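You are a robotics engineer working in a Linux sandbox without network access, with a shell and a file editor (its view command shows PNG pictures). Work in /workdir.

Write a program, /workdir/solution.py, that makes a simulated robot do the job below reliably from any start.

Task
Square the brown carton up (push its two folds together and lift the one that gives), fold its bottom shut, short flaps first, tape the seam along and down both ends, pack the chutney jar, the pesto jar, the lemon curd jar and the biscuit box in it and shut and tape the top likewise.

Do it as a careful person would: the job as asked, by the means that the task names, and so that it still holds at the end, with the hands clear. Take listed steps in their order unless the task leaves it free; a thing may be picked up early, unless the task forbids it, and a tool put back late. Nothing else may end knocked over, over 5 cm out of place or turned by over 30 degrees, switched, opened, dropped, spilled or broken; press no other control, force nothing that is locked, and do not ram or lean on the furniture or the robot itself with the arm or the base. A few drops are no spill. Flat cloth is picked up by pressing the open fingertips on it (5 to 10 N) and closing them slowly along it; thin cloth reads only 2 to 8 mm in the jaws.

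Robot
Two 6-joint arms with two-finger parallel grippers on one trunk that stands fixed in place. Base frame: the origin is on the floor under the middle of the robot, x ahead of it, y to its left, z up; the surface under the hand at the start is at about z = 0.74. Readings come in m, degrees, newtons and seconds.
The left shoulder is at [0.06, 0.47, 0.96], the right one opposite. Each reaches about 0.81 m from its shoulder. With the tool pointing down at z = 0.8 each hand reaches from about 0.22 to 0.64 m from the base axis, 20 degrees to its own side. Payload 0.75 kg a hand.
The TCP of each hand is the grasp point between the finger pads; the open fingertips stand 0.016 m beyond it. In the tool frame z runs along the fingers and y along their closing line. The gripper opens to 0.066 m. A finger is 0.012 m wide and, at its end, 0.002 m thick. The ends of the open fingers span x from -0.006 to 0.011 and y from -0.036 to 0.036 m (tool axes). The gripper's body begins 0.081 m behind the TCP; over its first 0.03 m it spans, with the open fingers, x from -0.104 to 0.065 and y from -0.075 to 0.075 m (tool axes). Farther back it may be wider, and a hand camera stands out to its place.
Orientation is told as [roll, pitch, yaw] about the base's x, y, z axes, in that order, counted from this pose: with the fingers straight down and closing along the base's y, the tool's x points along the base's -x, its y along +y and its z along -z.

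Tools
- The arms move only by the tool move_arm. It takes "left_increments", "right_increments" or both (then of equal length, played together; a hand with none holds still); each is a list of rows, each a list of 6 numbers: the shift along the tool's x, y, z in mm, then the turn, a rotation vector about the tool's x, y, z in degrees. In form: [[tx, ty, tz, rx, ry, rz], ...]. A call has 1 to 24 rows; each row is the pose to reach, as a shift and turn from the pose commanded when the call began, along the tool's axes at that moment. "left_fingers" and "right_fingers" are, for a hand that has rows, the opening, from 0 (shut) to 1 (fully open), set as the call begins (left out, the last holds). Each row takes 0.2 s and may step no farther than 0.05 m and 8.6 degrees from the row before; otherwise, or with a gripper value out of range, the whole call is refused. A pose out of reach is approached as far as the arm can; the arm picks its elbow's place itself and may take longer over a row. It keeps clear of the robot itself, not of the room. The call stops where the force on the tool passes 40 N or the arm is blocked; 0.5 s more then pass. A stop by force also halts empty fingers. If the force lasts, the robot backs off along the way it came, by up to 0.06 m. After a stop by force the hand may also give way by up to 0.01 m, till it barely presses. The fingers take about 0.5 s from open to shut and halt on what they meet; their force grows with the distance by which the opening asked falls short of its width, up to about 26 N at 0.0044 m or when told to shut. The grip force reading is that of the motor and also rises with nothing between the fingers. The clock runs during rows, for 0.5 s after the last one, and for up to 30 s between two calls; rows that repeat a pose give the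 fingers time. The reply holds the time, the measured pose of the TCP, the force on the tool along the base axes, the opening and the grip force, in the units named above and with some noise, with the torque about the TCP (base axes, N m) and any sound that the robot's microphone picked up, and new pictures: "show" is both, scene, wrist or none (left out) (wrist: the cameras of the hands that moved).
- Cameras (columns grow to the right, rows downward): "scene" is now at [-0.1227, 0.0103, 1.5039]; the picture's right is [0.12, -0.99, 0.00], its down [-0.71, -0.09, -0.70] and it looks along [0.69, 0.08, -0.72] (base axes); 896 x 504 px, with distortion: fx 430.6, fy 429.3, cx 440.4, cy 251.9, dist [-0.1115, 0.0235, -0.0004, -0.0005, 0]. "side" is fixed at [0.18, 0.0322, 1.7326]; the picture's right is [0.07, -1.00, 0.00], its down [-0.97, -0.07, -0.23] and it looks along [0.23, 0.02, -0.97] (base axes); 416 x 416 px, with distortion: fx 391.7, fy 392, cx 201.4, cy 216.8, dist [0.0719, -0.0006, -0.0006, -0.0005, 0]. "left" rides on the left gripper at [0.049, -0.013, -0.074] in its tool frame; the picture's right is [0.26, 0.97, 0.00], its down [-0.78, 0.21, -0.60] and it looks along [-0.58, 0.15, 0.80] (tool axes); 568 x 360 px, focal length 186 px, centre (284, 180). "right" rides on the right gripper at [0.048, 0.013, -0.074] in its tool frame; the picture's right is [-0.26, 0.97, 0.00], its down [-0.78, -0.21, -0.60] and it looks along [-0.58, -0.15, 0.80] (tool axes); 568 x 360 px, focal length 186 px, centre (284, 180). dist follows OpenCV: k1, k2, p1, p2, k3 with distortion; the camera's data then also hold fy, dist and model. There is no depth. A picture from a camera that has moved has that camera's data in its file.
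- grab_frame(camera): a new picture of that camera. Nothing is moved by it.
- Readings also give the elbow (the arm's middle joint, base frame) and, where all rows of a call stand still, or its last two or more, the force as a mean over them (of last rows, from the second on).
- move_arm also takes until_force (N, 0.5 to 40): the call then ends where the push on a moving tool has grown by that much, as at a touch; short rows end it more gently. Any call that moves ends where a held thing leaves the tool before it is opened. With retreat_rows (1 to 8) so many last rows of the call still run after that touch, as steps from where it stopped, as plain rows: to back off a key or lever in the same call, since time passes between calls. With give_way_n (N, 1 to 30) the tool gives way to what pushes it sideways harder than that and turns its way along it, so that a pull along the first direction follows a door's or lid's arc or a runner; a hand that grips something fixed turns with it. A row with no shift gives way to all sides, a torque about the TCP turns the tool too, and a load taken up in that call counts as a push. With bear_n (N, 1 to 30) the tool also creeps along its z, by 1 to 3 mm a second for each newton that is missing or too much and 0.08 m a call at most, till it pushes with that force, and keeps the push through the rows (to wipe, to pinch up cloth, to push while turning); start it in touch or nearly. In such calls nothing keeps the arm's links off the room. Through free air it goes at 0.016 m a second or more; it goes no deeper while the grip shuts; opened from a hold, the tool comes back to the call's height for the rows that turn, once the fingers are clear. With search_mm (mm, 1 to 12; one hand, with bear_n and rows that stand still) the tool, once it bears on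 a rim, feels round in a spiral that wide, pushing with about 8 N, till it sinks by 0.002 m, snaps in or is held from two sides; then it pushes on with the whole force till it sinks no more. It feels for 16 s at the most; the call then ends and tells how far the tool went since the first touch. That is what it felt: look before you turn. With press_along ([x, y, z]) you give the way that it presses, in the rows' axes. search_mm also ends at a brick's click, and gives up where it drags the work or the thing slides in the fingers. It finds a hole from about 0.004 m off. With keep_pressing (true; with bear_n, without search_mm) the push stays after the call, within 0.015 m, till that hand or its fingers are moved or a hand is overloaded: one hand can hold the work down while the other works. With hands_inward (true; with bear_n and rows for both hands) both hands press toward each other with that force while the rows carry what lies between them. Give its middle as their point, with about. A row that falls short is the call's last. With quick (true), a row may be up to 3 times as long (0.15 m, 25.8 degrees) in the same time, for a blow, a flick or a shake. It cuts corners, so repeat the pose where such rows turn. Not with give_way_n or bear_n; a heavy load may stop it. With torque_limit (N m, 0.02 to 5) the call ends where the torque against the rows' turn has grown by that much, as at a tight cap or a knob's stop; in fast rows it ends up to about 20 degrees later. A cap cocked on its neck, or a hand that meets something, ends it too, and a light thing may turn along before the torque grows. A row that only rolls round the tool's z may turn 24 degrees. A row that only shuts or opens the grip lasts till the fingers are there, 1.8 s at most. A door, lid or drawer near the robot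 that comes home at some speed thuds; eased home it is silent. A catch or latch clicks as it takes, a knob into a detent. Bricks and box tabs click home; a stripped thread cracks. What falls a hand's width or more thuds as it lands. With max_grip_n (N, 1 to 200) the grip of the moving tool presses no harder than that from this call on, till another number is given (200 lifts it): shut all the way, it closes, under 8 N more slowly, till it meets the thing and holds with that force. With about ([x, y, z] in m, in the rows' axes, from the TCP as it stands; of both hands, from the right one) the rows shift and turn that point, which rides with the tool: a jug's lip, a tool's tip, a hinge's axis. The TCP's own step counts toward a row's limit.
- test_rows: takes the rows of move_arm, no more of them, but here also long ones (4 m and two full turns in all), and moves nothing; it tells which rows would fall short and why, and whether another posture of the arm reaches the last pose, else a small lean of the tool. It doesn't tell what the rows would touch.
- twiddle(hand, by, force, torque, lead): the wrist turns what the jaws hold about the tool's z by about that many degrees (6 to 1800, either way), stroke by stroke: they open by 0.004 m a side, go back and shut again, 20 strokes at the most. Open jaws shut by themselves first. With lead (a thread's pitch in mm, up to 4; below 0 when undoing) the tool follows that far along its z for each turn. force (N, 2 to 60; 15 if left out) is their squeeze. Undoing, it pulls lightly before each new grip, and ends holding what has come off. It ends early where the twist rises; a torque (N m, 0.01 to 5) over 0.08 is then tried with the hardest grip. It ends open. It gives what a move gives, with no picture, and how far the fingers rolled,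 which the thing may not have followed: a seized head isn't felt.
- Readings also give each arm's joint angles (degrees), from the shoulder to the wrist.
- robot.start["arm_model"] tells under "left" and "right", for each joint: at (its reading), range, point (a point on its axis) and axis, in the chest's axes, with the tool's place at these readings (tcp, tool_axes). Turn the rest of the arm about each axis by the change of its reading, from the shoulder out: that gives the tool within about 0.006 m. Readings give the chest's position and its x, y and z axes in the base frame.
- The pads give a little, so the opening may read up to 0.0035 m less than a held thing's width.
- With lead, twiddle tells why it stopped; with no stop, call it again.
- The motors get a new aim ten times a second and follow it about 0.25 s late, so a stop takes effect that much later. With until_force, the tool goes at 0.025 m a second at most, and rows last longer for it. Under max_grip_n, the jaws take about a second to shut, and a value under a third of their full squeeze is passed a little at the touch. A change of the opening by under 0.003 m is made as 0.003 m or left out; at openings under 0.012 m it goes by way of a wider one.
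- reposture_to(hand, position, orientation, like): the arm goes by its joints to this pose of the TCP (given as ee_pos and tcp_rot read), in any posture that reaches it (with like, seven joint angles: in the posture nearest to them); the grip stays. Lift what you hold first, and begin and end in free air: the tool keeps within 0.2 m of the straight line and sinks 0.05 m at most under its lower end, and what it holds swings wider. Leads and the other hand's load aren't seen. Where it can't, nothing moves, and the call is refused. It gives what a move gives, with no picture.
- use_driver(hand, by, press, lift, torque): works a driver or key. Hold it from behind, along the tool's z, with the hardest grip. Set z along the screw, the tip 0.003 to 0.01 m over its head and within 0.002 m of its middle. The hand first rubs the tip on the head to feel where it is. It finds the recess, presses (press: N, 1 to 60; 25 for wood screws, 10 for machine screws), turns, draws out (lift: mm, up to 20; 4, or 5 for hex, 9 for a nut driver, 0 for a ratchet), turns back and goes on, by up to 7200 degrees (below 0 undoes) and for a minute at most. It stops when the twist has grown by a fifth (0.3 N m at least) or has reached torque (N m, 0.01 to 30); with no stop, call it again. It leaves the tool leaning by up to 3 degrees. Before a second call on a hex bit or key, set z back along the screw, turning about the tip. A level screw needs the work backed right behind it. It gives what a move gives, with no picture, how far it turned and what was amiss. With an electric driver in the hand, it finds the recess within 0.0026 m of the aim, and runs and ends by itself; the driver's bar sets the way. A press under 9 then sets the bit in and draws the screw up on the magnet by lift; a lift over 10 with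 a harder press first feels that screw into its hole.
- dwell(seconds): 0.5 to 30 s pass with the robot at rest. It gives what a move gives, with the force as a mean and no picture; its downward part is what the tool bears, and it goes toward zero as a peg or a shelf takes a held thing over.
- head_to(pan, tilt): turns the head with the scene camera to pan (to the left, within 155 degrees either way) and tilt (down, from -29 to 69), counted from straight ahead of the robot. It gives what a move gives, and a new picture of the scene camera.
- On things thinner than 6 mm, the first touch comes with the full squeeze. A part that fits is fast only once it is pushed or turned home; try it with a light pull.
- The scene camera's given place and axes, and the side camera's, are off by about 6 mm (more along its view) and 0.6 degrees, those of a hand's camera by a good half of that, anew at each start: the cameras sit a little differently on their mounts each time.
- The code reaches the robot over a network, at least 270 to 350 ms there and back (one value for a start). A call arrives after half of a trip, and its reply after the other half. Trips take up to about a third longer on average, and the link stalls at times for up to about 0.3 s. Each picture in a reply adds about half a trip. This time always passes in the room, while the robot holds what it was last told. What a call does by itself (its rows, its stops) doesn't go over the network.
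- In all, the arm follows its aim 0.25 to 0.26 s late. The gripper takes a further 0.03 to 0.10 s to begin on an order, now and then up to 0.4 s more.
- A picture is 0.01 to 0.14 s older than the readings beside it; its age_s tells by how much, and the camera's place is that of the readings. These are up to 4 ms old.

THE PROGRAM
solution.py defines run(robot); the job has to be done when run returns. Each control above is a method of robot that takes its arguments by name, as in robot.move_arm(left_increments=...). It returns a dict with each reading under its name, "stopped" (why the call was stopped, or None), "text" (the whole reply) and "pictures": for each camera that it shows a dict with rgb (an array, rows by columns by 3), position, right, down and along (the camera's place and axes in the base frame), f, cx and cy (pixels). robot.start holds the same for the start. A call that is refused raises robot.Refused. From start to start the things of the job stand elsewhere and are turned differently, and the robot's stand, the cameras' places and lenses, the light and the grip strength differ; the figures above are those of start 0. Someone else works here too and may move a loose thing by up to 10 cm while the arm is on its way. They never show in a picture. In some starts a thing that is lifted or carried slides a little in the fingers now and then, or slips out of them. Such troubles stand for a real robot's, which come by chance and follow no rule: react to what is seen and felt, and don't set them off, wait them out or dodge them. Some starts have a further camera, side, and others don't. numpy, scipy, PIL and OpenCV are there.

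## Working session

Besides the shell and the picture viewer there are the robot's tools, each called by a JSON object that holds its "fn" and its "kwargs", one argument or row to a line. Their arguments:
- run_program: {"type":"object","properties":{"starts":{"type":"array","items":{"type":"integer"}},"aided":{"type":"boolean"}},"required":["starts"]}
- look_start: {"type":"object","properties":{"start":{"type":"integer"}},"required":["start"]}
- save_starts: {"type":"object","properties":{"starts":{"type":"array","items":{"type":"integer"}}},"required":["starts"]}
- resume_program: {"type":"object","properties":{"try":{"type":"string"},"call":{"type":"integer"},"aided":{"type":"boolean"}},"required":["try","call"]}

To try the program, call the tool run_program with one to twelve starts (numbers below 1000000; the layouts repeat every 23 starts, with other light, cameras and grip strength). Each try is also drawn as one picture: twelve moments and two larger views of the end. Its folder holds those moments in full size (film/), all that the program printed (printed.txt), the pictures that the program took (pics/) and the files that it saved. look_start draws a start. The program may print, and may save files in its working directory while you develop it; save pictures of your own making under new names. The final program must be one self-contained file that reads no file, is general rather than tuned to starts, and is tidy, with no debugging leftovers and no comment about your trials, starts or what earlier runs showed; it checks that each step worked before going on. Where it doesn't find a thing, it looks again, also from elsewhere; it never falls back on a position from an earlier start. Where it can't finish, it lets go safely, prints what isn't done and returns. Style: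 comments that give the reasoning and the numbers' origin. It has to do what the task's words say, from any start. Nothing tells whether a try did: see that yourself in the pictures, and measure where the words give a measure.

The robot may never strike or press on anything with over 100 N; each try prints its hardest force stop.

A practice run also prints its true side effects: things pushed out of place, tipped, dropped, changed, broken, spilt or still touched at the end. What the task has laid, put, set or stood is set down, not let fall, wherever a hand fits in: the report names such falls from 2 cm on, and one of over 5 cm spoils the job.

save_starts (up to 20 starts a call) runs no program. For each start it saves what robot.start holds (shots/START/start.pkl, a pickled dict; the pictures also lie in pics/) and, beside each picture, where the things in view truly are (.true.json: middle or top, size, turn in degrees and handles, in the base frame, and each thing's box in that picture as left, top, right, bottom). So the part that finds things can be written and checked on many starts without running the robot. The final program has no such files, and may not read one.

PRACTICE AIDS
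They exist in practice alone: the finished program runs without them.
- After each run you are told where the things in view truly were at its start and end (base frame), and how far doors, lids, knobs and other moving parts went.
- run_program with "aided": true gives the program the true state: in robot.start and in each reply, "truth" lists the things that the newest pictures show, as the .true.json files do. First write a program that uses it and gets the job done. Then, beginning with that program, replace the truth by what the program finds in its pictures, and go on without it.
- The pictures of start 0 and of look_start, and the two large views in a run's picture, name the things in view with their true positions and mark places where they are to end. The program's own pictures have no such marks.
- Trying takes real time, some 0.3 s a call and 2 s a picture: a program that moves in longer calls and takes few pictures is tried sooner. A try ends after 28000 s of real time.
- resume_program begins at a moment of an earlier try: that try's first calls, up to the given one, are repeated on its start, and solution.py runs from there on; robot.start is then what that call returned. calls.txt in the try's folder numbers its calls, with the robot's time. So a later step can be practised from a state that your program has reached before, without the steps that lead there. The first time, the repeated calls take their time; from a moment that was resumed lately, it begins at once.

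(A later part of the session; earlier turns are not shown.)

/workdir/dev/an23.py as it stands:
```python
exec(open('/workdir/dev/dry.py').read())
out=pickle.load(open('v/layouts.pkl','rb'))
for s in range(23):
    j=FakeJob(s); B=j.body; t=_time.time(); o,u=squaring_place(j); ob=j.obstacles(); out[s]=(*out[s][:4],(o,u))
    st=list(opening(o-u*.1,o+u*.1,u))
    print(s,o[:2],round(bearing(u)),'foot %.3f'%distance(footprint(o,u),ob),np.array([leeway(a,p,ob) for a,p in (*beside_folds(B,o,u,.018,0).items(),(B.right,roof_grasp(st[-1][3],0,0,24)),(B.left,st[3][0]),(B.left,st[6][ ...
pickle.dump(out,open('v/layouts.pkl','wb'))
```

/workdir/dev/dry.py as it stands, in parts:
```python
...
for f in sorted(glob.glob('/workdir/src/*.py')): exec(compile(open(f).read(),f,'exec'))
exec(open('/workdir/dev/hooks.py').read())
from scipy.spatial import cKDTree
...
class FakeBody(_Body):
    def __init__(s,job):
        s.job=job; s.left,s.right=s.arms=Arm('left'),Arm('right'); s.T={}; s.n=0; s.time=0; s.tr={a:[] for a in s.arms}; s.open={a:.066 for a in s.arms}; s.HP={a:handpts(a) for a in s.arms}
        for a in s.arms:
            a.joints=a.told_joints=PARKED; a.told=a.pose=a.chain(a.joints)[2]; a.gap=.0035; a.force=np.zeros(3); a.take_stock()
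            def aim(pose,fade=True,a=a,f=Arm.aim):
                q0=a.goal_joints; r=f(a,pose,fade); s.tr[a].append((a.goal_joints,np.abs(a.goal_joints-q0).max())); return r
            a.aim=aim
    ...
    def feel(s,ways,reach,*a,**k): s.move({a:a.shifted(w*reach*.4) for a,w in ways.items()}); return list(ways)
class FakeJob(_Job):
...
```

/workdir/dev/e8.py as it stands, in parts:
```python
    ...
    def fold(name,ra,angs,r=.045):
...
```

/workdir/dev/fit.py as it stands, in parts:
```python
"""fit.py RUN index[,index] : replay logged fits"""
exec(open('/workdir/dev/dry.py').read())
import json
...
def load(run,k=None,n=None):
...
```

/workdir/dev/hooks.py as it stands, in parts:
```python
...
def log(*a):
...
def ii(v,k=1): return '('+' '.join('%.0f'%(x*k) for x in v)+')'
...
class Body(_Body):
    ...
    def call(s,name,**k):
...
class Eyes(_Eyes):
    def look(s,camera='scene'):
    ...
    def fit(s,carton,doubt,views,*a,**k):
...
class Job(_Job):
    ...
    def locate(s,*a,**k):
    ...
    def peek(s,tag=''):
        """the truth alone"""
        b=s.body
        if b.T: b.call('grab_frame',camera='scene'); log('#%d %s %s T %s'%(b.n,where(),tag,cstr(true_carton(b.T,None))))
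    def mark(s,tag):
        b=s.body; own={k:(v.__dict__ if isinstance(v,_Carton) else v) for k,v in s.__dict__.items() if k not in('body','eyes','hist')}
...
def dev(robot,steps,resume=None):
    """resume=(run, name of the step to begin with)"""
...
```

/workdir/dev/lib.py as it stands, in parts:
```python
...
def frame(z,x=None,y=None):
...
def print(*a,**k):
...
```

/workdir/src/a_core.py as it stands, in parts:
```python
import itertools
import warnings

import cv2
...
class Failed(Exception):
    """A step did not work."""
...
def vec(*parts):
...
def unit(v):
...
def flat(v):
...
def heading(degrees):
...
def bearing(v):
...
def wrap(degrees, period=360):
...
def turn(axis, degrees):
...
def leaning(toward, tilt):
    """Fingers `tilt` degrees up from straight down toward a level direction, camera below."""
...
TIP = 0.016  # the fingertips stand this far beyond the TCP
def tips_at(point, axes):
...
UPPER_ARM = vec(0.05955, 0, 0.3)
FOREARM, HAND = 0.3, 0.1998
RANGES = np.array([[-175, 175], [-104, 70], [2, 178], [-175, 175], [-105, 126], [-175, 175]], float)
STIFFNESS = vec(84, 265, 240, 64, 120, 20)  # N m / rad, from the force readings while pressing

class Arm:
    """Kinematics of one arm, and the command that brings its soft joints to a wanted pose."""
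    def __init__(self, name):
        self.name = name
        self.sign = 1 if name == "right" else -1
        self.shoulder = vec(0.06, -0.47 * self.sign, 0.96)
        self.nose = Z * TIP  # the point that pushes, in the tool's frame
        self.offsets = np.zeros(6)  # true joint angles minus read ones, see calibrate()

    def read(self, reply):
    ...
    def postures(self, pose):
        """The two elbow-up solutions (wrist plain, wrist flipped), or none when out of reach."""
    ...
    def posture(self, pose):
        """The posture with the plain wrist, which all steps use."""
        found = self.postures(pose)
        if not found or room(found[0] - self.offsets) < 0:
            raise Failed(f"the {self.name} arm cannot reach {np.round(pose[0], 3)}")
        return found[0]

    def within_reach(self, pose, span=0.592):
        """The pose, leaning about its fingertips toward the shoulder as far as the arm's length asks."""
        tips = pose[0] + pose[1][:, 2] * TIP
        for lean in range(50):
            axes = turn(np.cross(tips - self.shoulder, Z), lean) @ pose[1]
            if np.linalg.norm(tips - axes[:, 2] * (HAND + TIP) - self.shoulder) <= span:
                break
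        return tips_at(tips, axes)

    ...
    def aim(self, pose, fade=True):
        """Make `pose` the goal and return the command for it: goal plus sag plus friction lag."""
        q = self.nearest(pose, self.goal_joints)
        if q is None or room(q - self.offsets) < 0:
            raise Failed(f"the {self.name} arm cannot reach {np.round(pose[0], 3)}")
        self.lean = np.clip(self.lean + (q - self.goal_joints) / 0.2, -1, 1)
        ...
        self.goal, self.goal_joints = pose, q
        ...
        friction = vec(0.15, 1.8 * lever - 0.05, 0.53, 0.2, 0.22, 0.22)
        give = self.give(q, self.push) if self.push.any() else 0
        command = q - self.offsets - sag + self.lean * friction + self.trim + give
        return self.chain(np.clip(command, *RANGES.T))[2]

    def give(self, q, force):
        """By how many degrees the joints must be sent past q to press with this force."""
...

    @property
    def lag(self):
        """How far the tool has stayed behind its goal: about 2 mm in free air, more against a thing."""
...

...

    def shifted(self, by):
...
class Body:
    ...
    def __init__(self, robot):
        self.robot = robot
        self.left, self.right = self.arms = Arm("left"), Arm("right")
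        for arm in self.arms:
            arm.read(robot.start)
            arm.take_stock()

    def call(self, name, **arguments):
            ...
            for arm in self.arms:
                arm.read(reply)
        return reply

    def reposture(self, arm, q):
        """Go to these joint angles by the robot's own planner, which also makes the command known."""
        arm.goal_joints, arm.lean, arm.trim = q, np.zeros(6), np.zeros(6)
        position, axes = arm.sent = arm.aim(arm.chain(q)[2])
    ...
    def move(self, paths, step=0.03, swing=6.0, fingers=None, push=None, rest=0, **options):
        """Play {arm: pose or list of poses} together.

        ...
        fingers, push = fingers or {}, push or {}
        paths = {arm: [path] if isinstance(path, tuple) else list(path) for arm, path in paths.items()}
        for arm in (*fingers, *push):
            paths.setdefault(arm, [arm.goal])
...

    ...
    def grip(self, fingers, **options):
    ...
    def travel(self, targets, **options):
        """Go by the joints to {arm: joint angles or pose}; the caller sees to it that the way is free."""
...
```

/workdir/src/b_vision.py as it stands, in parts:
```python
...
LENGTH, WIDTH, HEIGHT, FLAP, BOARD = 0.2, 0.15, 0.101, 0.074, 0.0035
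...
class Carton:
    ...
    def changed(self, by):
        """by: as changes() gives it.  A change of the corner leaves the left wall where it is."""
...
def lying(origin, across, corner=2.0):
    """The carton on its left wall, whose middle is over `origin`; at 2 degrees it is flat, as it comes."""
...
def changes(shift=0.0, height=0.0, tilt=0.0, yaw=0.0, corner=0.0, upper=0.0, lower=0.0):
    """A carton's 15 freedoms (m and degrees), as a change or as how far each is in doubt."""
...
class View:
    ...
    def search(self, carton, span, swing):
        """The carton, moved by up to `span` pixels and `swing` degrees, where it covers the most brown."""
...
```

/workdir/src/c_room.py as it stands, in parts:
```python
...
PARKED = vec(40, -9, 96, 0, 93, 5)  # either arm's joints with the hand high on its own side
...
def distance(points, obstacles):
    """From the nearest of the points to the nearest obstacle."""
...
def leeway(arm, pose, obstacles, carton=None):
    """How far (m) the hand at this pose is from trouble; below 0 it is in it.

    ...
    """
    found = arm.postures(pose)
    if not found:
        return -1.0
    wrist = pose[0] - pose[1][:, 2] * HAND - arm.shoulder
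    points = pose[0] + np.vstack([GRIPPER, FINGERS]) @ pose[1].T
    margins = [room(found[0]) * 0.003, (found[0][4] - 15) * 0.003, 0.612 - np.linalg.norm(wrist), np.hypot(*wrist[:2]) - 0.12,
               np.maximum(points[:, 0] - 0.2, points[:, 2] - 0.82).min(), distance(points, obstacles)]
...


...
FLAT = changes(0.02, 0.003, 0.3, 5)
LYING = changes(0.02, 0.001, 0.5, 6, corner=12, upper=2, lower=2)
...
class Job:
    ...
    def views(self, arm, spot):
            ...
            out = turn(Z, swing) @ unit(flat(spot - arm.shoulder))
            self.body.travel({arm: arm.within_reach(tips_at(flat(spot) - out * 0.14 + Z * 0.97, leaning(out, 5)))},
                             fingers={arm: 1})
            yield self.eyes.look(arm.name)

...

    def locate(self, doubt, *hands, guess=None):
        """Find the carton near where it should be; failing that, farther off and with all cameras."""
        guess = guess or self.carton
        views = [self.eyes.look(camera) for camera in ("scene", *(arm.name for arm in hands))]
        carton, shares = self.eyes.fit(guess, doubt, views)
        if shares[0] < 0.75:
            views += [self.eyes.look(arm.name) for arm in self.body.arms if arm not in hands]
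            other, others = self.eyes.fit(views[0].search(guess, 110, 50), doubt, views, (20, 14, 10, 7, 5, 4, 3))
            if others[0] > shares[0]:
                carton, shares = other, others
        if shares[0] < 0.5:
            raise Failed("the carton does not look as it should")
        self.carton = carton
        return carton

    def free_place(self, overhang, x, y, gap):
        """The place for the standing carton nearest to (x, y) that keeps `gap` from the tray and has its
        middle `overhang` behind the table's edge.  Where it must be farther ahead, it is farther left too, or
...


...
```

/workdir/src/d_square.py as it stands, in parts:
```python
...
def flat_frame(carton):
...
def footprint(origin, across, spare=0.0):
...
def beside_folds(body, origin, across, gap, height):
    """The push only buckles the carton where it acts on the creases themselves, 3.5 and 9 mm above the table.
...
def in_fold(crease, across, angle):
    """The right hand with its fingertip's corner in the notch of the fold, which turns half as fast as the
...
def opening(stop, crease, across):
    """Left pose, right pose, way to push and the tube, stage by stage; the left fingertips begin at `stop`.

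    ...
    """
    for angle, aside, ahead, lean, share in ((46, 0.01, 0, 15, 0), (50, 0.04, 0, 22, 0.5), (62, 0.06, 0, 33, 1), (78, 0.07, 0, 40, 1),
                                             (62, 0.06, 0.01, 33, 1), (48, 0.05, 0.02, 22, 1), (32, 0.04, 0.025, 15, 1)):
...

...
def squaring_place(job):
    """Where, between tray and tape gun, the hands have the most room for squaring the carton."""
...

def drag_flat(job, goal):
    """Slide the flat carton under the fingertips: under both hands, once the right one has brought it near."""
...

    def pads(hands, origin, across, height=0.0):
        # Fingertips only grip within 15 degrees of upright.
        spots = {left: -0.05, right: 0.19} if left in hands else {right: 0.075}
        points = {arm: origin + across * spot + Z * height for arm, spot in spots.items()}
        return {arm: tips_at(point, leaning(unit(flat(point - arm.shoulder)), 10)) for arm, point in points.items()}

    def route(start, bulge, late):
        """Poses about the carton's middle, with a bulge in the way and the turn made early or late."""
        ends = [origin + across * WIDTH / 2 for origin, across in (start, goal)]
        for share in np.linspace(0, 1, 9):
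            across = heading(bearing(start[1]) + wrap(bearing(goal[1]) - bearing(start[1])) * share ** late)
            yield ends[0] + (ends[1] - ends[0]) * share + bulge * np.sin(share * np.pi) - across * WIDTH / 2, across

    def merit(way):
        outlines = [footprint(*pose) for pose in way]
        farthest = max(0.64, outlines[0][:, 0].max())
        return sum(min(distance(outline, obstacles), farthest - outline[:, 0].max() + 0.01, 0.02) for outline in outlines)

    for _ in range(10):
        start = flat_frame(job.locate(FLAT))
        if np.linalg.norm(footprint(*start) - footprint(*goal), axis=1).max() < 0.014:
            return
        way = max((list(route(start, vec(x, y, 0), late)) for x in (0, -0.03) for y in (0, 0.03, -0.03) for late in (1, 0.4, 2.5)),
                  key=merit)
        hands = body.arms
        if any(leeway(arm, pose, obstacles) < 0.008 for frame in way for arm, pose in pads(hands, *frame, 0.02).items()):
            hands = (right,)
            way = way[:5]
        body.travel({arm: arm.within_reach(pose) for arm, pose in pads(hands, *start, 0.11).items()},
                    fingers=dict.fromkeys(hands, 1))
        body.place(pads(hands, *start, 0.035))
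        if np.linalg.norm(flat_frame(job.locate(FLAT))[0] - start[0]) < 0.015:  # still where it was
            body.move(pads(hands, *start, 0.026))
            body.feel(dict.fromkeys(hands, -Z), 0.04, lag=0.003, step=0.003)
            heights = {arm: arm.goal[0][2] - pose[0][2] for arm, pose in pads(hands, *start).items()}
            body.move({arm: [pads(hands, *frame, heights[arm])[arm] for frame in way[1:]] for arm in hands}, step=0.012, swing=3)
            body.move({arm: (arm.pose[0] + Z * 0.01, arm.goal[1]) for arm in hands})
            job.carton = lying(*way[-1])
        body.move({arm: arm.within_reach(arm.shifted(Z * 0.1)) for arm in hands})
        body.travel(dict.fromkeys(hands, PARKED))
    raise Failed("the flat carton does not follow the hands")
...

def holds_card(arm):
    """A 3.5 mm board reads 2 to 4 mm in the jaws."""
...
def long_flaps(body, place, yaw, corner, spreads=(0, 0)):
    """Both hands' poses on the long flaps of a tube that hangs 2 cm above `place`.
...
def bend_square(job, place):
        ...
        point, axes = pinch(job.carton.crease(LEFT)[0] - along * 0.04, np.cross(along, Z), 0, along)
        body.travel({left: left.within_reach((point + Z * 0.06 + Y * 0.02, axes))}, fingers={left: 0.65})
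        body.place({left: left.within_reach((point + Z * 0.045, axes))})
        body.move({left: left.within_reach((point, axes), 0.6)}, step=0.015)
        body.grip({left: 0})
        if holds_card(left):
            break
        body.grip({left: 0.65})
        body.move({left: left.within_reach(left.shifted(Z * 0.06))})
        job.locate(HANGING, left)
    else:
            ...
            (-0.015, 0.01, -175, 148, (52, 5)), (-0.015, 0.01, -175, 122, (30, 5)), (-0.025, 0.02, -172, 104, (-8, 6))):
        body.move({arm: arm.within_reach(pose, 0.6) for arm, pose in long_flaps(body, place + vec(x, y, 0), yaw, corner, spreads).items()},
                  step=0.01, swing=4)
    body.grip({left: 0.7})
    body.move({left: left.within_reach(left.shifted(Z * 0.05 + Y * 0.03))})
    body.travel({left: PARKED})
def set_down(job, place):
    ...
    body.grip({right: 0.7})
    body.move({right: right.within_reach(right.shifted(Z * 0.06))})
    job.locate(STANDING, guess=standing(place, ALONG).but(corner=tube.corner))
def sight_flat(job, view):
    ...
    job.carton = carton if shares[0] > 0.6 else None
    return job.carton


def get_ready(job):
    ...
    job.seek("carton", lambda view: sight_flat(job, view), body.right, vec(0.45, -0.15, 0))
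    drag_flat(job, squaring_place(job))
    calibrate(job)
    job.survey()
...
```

View /workdir/v/m.png

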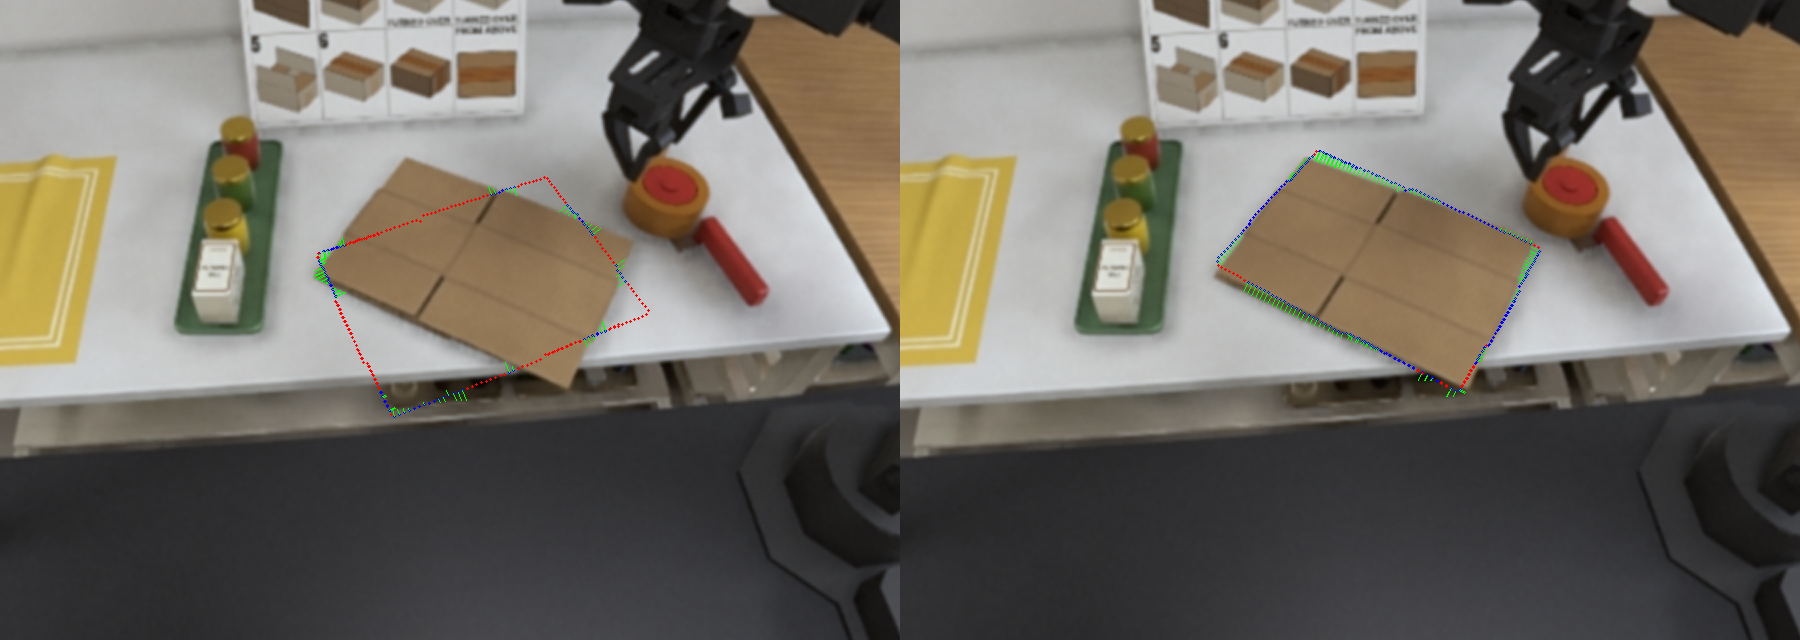

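```bash
cd /workdir
python3 - <<'EOF'
p='/workdir/src/a_core.py'; s=open(p).read()
s=s.replace('''    def within_reach(self, pose, span=0.592):
        """The pose, leaning about its fingertips toward the shoulder as far as the arm's length asks."""
''','''    def within_reach(self, pose):
        """The pose, leaning about its fingertips toward the shoulder as far as the arm's length asks."""
''').replace("- self.shoulder) <= span:","- self.shoulder) <= REACH:")
s=s.replace("FOREARM, HAND = 0.3, 0.1998\n","FOREARM, HAND = 0.3, 0.1998\nREACH = 0.596  # from shoulder to wrist, 1 cm short of the straight arm\n")
s=s.replace('''        found = self.postures(pose)
        if not found or room''','''        found = self.postures(self.within_reach(pose))
        if not found or room''')
s=s.replace('''        paths = {arm: [path] if isinstance(path, tuple) else list(path) for arm, path in paths.items()}
''','''        paths = {arm: [arm.within_reach(pose) for pose in ([path] if isinstance(path, tuple) else path)]
                 for arm, path in paths.items()}
''')
s=s.replace('''        self.nose = Z * TIP  # the point that pushes, in the tool's frame
''','''        self.nose = Z * TIP  # the point that pushes, in the tool's frame
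        self.load = 0.0, self.nose  # weight (N) and middle of what the hand holds
''')
s=s.replace('''        give = self.give(q, self.push) if self.push.any() else 0
''','''        give = self.give(q, self.push, self.nose) + self.give(q, Z * self.load[0], self.load[1])
''')
a=s.index('    def give(self'); b=s.index('    @property\n    def lag')
s=s[:a]+'''    def give(self, q, force, point):
        """By how many degrees the joints must be sent past q for this point of the tool to exert this force."""
        if not force.any():
            return 0
        points = [pose[0] + pose[1] @ point for *_, pose in map(self.chain, [q, *(q + np.eye(6) * 0.1)])]
        return np.degrees((points[1:] - points[0]) @ force / np.radians(0.1) / STIFFNESS)

'''+s[b:]
s=s.replace('''        self.left, self.right = self.arms = Arm("left"), Arm("right")
''','''        self.left, self.right = self.arms = Arm("left"), Arm("right")
        self.heard = []
''')
s=s.replace('''                arm.read(reply)
        return reply
''','''                arm.read(reply)
        for line in reply["text"].splitlines():
            if line.startswith("heard"):
                self.heard += re.findall("rip|snap|thud", line)
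        return reply
''').replace("import itertools\n","import itertools\nimport re\n")
open(p,'w').write(s)

p='/workdir/src/c_room.py'; s=open(p).read()
s=s.replace('''            self.body.travel({arm: arm.within_reach(tips_at(flat(spot) - out * 0.14 + Z * 0.97, leaning(out, 5)))},
                             fingers={arm: 1})
''','''            self.body.travel({arm: tips_at(flat(spot) - out * 0.14 + Z * 0.97, leaning(out, 5))}, fingers={arm: 1})
''')
a=s.index('    def locate(self'); b=s.index('    def free_place')
s=s[:a]+'''    def locate(self, doubt, *hands, guess=None):
        """Find the carton near where it should be; failing that, farther off, and then with all cameras."""
        guess = guess or self.carton
        views = [self.eyes.look(camera) for camera in ("scene", *(arm.name for arm in hands))]
        carton, shares = self.eyes.fit(guess, doubt, views)
        for more in ((), [arm for arm in self.body.arms if arm.offsets.any() and arm not in hands]):
            if shares[0] < 0.75:
                views += [self.eyes.look(arm.name) for arm in more]
                other, others = self.eyes.fit(views[0].search(guess, 110, 50), doubt, views, (20, 14, 10, 7, 5, 4, 3))
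                if others[0] > shares[0]:
                    carton, shares = other, others
        if shares[0] < 0.5:
            raise Failed("the carton does not look as it should")
        self.carton = carton
        return carton

'''+s[b:]
s=s.replace('''    found = arm.postures(pose)
    if not found:
        return -1.0
''','''    found = arm.postures(pose)
    if not found or np.linalg.norm(pose[0] - pose[1][:, 2] * HAND - arm.shoulder) > REACH:
        return -1.0
''').replace(", 0.612 - np.linalg.norm(wrist),",",")
open(p,'w').write(s)

p='/workdir/src/d_square.py'; s=open(p).read()
a=s.index('def drag_flat'); b=s.index('def holds_card')
s=s[:a]+'''def pads(hands, origin, across, height=0.0):
    """The open hands on the flat carton, far apart.  Fingertips only grip within 15 degrees of upright, so the
    left hand, which has the longer way, takes the nearest spot.  The right one alone takes the middle.
    """
    poses = {}
    for arm in hands:
        spot = origin + across * (0.19 if len(hands) == 2 else 0.075) + Z * height
        if arm.name == "left":
            up = np.cross(Z, across)
            spot += up * np.clip(unit(arm.shoulder - origin) @ up * 0.3, -0.08, 0.08) - across * 0.245
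        poses[arm] = tips_at(spot, leaning(unit(flat(spot - arm.shoulder)), 12 if arm.name == "left" else 4))
    return poses


def plan_drag(job, start, goal):
    """The hands and the way for them to slide the flat carton by, between the tray and the tape gun."""
    body, obstacles = job.body, job.obstacles()
    farthest = max(0.64, footprint(*start)[:, 0].max()) + 0.01

    def clearance(frame):
        outline = footprint(*frame)
        return min(distance(outline, obstacles), farthest - outline[:, 0].max(), 0.02)

    def reach(frame):
        return min(leeway(arm, pose, obstacles) for arm, pose in pads(body.arms, *frame, 0.02).items())

    def route(bulge, late):
        """Poses about the carton's middle, with a bulge in the way and the turn made early or late."""
        ends = [origin + across * WIDTH / 2 for origin, across in (start, goal)]
        for share in np.linspace(0, 1, 9):
            across = heading(bearing(start[1]) + wrap(bearing(goal[1]) - bearing(start[1])) * share ** late)
            yield ends[0] + (ends[1] - ends[0]) * share + bulge * np.sin(share * np.pi) - across * WIDTH / 2, across

    ways = [list(route(vec(x, y, 0), late)) for x in (0, -0.03) for y in (0, 0.03, -0.03) for late in (1, 0.4, 2.5)]
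    ways = [way for way in ways if all(reach(frame) > 0.005 for frame in way)]
    if ways:
        return body.arms, max(ways, key=lambda way: sum(map(clearance, way)))
    # One hand cannot turn the carton; it only brings it to where the other one reaches.
    frames = [(start[0] + vec(x, y, 0), start[1]) for x in np.arange(0.02, -0.15, -0.02) for y in np.arange(-0.02, 0.2, 0.02)]
    return [body.right], [start, max(frames, key=lambda frame: min(clearance(frame), reach(frame), frame[0][0] - job.edge - 0.04)
                                     - 0.02 * np.linalg.norm(frame[0] - goal[0]))]


def drag_flat(job, goal, tolerance):
    """Slide the flat carton under the fingertips till no point of it is farther from its goal than `tolerance`."""
    body = job.body
    for _ in range(8):
        start = flat_frame(job.locate(FLAT))
        if np.linalg.norm(footprint(*start) - footprint(*goal), axis=1).max() < tolerance:
            return
        hands, way = plan_drag(job, start, goal)
        body.travel(pads(hands, *start, 0.11), fingers=dict.fromkeys(hands, 1))
        body.place(pads(hands, *start, 0.035))
        if np.linalg.norm(flat_frame(job.locate(FLAT))[0] - start[0]) < 0.015:  # still where it was
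            body.move(pads(hands, *start, 0.026))
            body.feel(dict.fromkeys(hands, -Z), 0.04, lag=0.0025, step=0.003)
            heights = {arm: arm.goal[0][2] - pose[0][2] for arm, pose in pads(hands, *start).items()}
            body.move({arm: [pads(hands, *frame, heights[arm])[arm] for frame in way[1:]] for arm in hands}, step=0.012, swing=3)
            for _ in range(2):  # the soft arms trail by a centimetre and more
                body.move({arm: arm.shifted(flat(pose[0] - arm.pose[0])) for arm, pose in pads(hands, *way[-1]).items()}, step=0.012)
            body.move({arm: (arm.pose[0] + Z * 0.01, arm.goal[1]) for arm in hands})
            job.carton = lying(*way[-1])
        body.move({arm: arm.shifted(Z * 0.1) for arm in hands})
        body.travel(dict.fromkeys(hands, PARKED))
        tolerance += 0.002
    raise Failed("the flat carton does not follow the hands")


def pop_open(job, raised):
    """Push the two folds together and lift the right one till the tube pops open, then open it wide.

    `raised` sets the right fingertip higher on its fold.  A tube that has once popped stays ajar.
    """
    body = job.body
    left, right = body.arms
    origin, across = flat_frame(job.carton)
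    ajar = job.carton.corner if job.carton.corner > 7 else None

    def hands(height):
        poses = beside_folds(body, origin, across, 0.014, height)
        if ajar:
            poses[right] = in_fold(origin + across * (LENGTH / 2 + 0.014) + Z * (height - 0.004), across, ajar)[0]
        return poses

    body.travel(hands(0.12), fingers={left: 0, right: 0})
    body.place(hands(0.03))
    if np.linalg.norm(flat_frame(job.locate(LYING))[0] - origin) > 0.006:
        return
    body.place(hands(0.01))
    body.feel({left: -Z} if ajar else {left: -Z, right: -Z}, 0.03, lag=0.003, step=0.003)
    body.move({left: (flat(left.goal[0]) + Z * (left.pose[0][2] - 0.004), left.goal[1]),
               right: (flat(right.goal[0]) + Z * (right.pose[0][2] + raised), right.goal[1])})
    if not body.feel({right: -across}, 0.07, lag=0.006 if ajar else 0.014, step=0.007):
        return
    right.goal = right.pose[0], right.goal[1]
    crease = right.tips - right.goal[1][:, 0] * 0.006 - turn(np.cross(across, Z), ajar or 2) @ across * WIDTH
    # It buckles at 15 to 20 N.  At 44 degrees the fold of a carton that is still flat lies 23 mm outside the arc.
    for angle, force in ((2, 6), (6, 12), (10, 18), (14, 21), (21, 12), (32, 7), (44, 6))[5 if ajar else 0:]:
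        pose, way = in_fold(crease, across, angle)
        body.move({right: pose}, push={right: way * force}, step=0.01, rest=1)
        if abs(right.lag @ across) > 0.012:
            body.move({right: in_fold(crease + across * 0.012, across, ajar or 2)[0]}, push={right: 0 * Z}, step=0.01)
            return
    job.carton = job.carton.changed(changes(corner=12))
    # Pushed along the table, the left fingertips would dig in.
    body.move({left: (left.pose[0] + Z * 0.005, left.goal[1])})
    for stop, pose, way, job.carton in opening(left.goal[0] + left.goal[1][:, 2] * TIP, crease, across):
        body.move({left: stop, right: pose}, push={right: way * 6}, step=0.012, swing=4)
    body.move({}, push={right: 0 * Z})


def open_tube(job):
    """From the flat carton to a tube that lies open by about 30 degrees."""
    body = job.body
    left, right = body.arms
    place = squaring_place(job)
    for raised in (0, 0.001, -0.002, 0.002, 0, -0.003):
        if job.locate(LYING).corner < 7:
            job.carton = lying(*flat_frame(job.carton))
            drag_flat(job, place, 0.014)
        with contextlib.suppress(Stopped):
            pop_open(job, raised)
        across = flat_frame(job.carton)[1]
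        body.move({right: [right.shifted(across * 0.015), right.shifted(across * 0.015 + Z * 0.1)],
                   left: [left.shifted(Z * 0.03 - across * 0.015), left.shifted(Z * 0.15 - across * 0.03)]},
                  push={right: 0 * Z})
        body.travel({left: PARKED})
        if job.locate(LYING).corner > 23:
            return
        body.travel({right: PARKED})
    raise Failed("the carton does not pop open")


'''+s[b:]
s=s.replace("(62, 0.06, 0, 33, 1), (78, 0.07, 0, 40, 1),","(62, 0.06, 0, 33, 1), (82, 0.07, 0, 42, 1),")
s=s.replace('''        body.travel({left: left.within_reach((point + Z * 0.06 + Y * 0.02, axes))}, fingers={left: 0.65})
        body.place({left: left.within_reach((point + Z * 0.045, axes))})
        body.move({left: left.within_reach((point, axes), 0.6)}, step=0.015)
''','''        # Wider open, the inner finger would land on the short flap next to this one.
        body.travel({left: (point + Z * 0.06 + Y * 0.02, axes)}, fingers={left: 0.42})
        body.place({left: (point + Z * 0.045, axes)})
        body.move({left: (point, axes)}, step=0.015)
''').replace('''        if holds_card(left):
            break
        body.grip({left: 0.65})
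        body.move({left: left.within_reach(left.shifted(Z * 0.06))})
''','''        if holds_card(left) and left.lag[2] > -0.008:
            break
        body.grip({left: 0.42})
        body.move({left: left.shifted(Z * 0.07)})
''')
s=s.replace('''        body.move({arm: arm.within_reach(pose, 0.6) for arm, pose in long_flaps(body, place + vec(x, y, 0), yaw, corner, spreads).items()},
                  step=0.01, swing=4)
''','''        body.move(long_flaps(body, place + vec(x, y, 0), yaw, corner, spreads), step=0.01, swing=4)
''').replace("left.within_reach(left.shifted(Z * 0.05 + Y * 0.03))","left.shifted(Z * 0.05 + Y * 0.03)").replace("right.within_reach(right.shifted(Z * 0.06))","right.shifted(Z * 0.06)")
s=s.replace("    drag_flat(job, squaring_place(job))\n    calibrate","    drag_flat(job, squaring_place(job), 0.04)\n    calibrate")
open(p,'w').write(s)
p='/workdir/src/a_core.py'; s=open(p).read(); s=s.replace("import itertools\n","import contextlib\nimport itertools\n"); open(p,'w').write(s)
p='/workdir/dev/hooks.py'; s=open(p).read()
s=s.replace("        if b.T: b.call('grab_frame',camera='scene'); log(","        if b.T: b.call('grab_frame',camera='scene')\n        if 'brown carton' in b.T: log(")
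s=s.replace("    return job\n","    job.body.call('head_to',pan=150,tilt=-25)\n    return job\n")
open(p,'w').write(s)
p='/workdir/dev/dry.py'; s=open(p).read()
s=s.replace("s.T={}; s.n=0;","s.T={}; s.heard=[]; s.n=0;")
open(p,'w').write(s)
EOF
grep -n within_reach src/d_square.py src/c_room.py; grep -h "heard" runs/097_start0/log.txt | head -5
cat > dev/t2.py <<'EOF'
exec(open('/workdir/dev/dry.py').read())
for l in range(23):
    j=FakeJob(l); st=flat_frame(j.carton); o=''
    for k in range(4):
        h,w=plan_drag(j,st,j.sq); st=w[-1]
        o+=' | %d hands to %s clear %.3f'%(len(h),ii(st[0][:2],1000),min(distance(footprint(*f),j.obstacles()) for f in w))
        if len(h)==2: break
        o+=' R%.3f'%min(leeway(j.body.right,pads(h,*f,.02)[j.body.right],j.obstacles()) for f in w)
    print(l,ii(flat_frame(j.carton)[0][:2],1000),round(bearing(j.carton.along)),o)
EOF
python3 dev/an23.py >/dev/null; python3 dev/t2.py
```

```text
  [678] heard: rip
  [680] heard: rip
  [692] heard: snap
0 (356 5) -72  | 2 hands to (395 -35) clear 0.033
1 (422 -148) -81  | 2 hands to (380 -80) clear 0.023
2 (426 -179) -72  | 1 hands to (386 -59) clear 0.014 R0.084 | 2 hands to (380 -65) clear 0.020
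3 (437 -180) -56  | 1 hands to (377 -140) clear 0.027 R0.084 | 2 hands to (380 -140) clear 0.022
4 (506 -126) -113  | 1 hands to (386 -66) clear 0.037 R0.080 | 2 hands to (380 -65) clear 0.042
5 (371 -47) -101  | 2 hands to (380 -65) clear 0.026
6 (490 -72) -82  | 2 hands to (380 -95) clear 0.042
7 (464 -180) -85  | 1 hands to (384 -60) clear 0.012 R0.090 | 2 hands to (365 -65) clear 0.016
8 (434 -98) -59  | 2 hands to (380 -65) clear 0.040
9 (504 -140) -117  | 1 hands to (384 -120) clear 0.027 R0.068 | 2 hands to (380 -110) clear 0.023
10 (488 -129) -86  | 1 hands to (388 -149) clear 0.055 R0.072 | 2 hands to (380 -140) clear 0.015
11 (372 -235) -79  | 1 hands to (372 -155) clear 0.018 R0.054 | 2 hands to (365 -140) clear 0.013
12 (468 -66) -78  | 2 hands to (395 -80) clear 0.084
13 (429 -69) -83  | 2 hands to (380 -95) clear 0.046
14 (443 -111) -62  | 2 hands to (380 -80) clear 0.015
15 (470 -128) -112  | 2 hands to (380 -65) clear 0.013
16 (524 -124) -126  | 1 hands to (404 -84) clear 0.005 R0.082 | 2 hands to (380 -50) clear 0.003
17 (411 -82) -82  | 2 hands to (380 -65) clear 0.023
18 (547 -240) -134  | 1 hands to (427 -100) clear 0.047 R0.084 | 2 hands to (395 -95) clear 0.031
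19 (392 -203) -68  | 1 hands to (372 -83) clear 0.011 R0.070 | 2 hands to (365 -65) clear 0.015
20 (473 -133) -60  | 1 hands to (353 -73) clear 0.022 R0.075 | 2 hands to (350 -80) clear 0.022
21 (390 -87) -58  | 2 hands to (425 -65) clear 0.018
22 (481 -141) -116  | 1 hands to (381 -101) clear 0.018 R0.073 | 2 hands to (365 -80) clear 0.005
```

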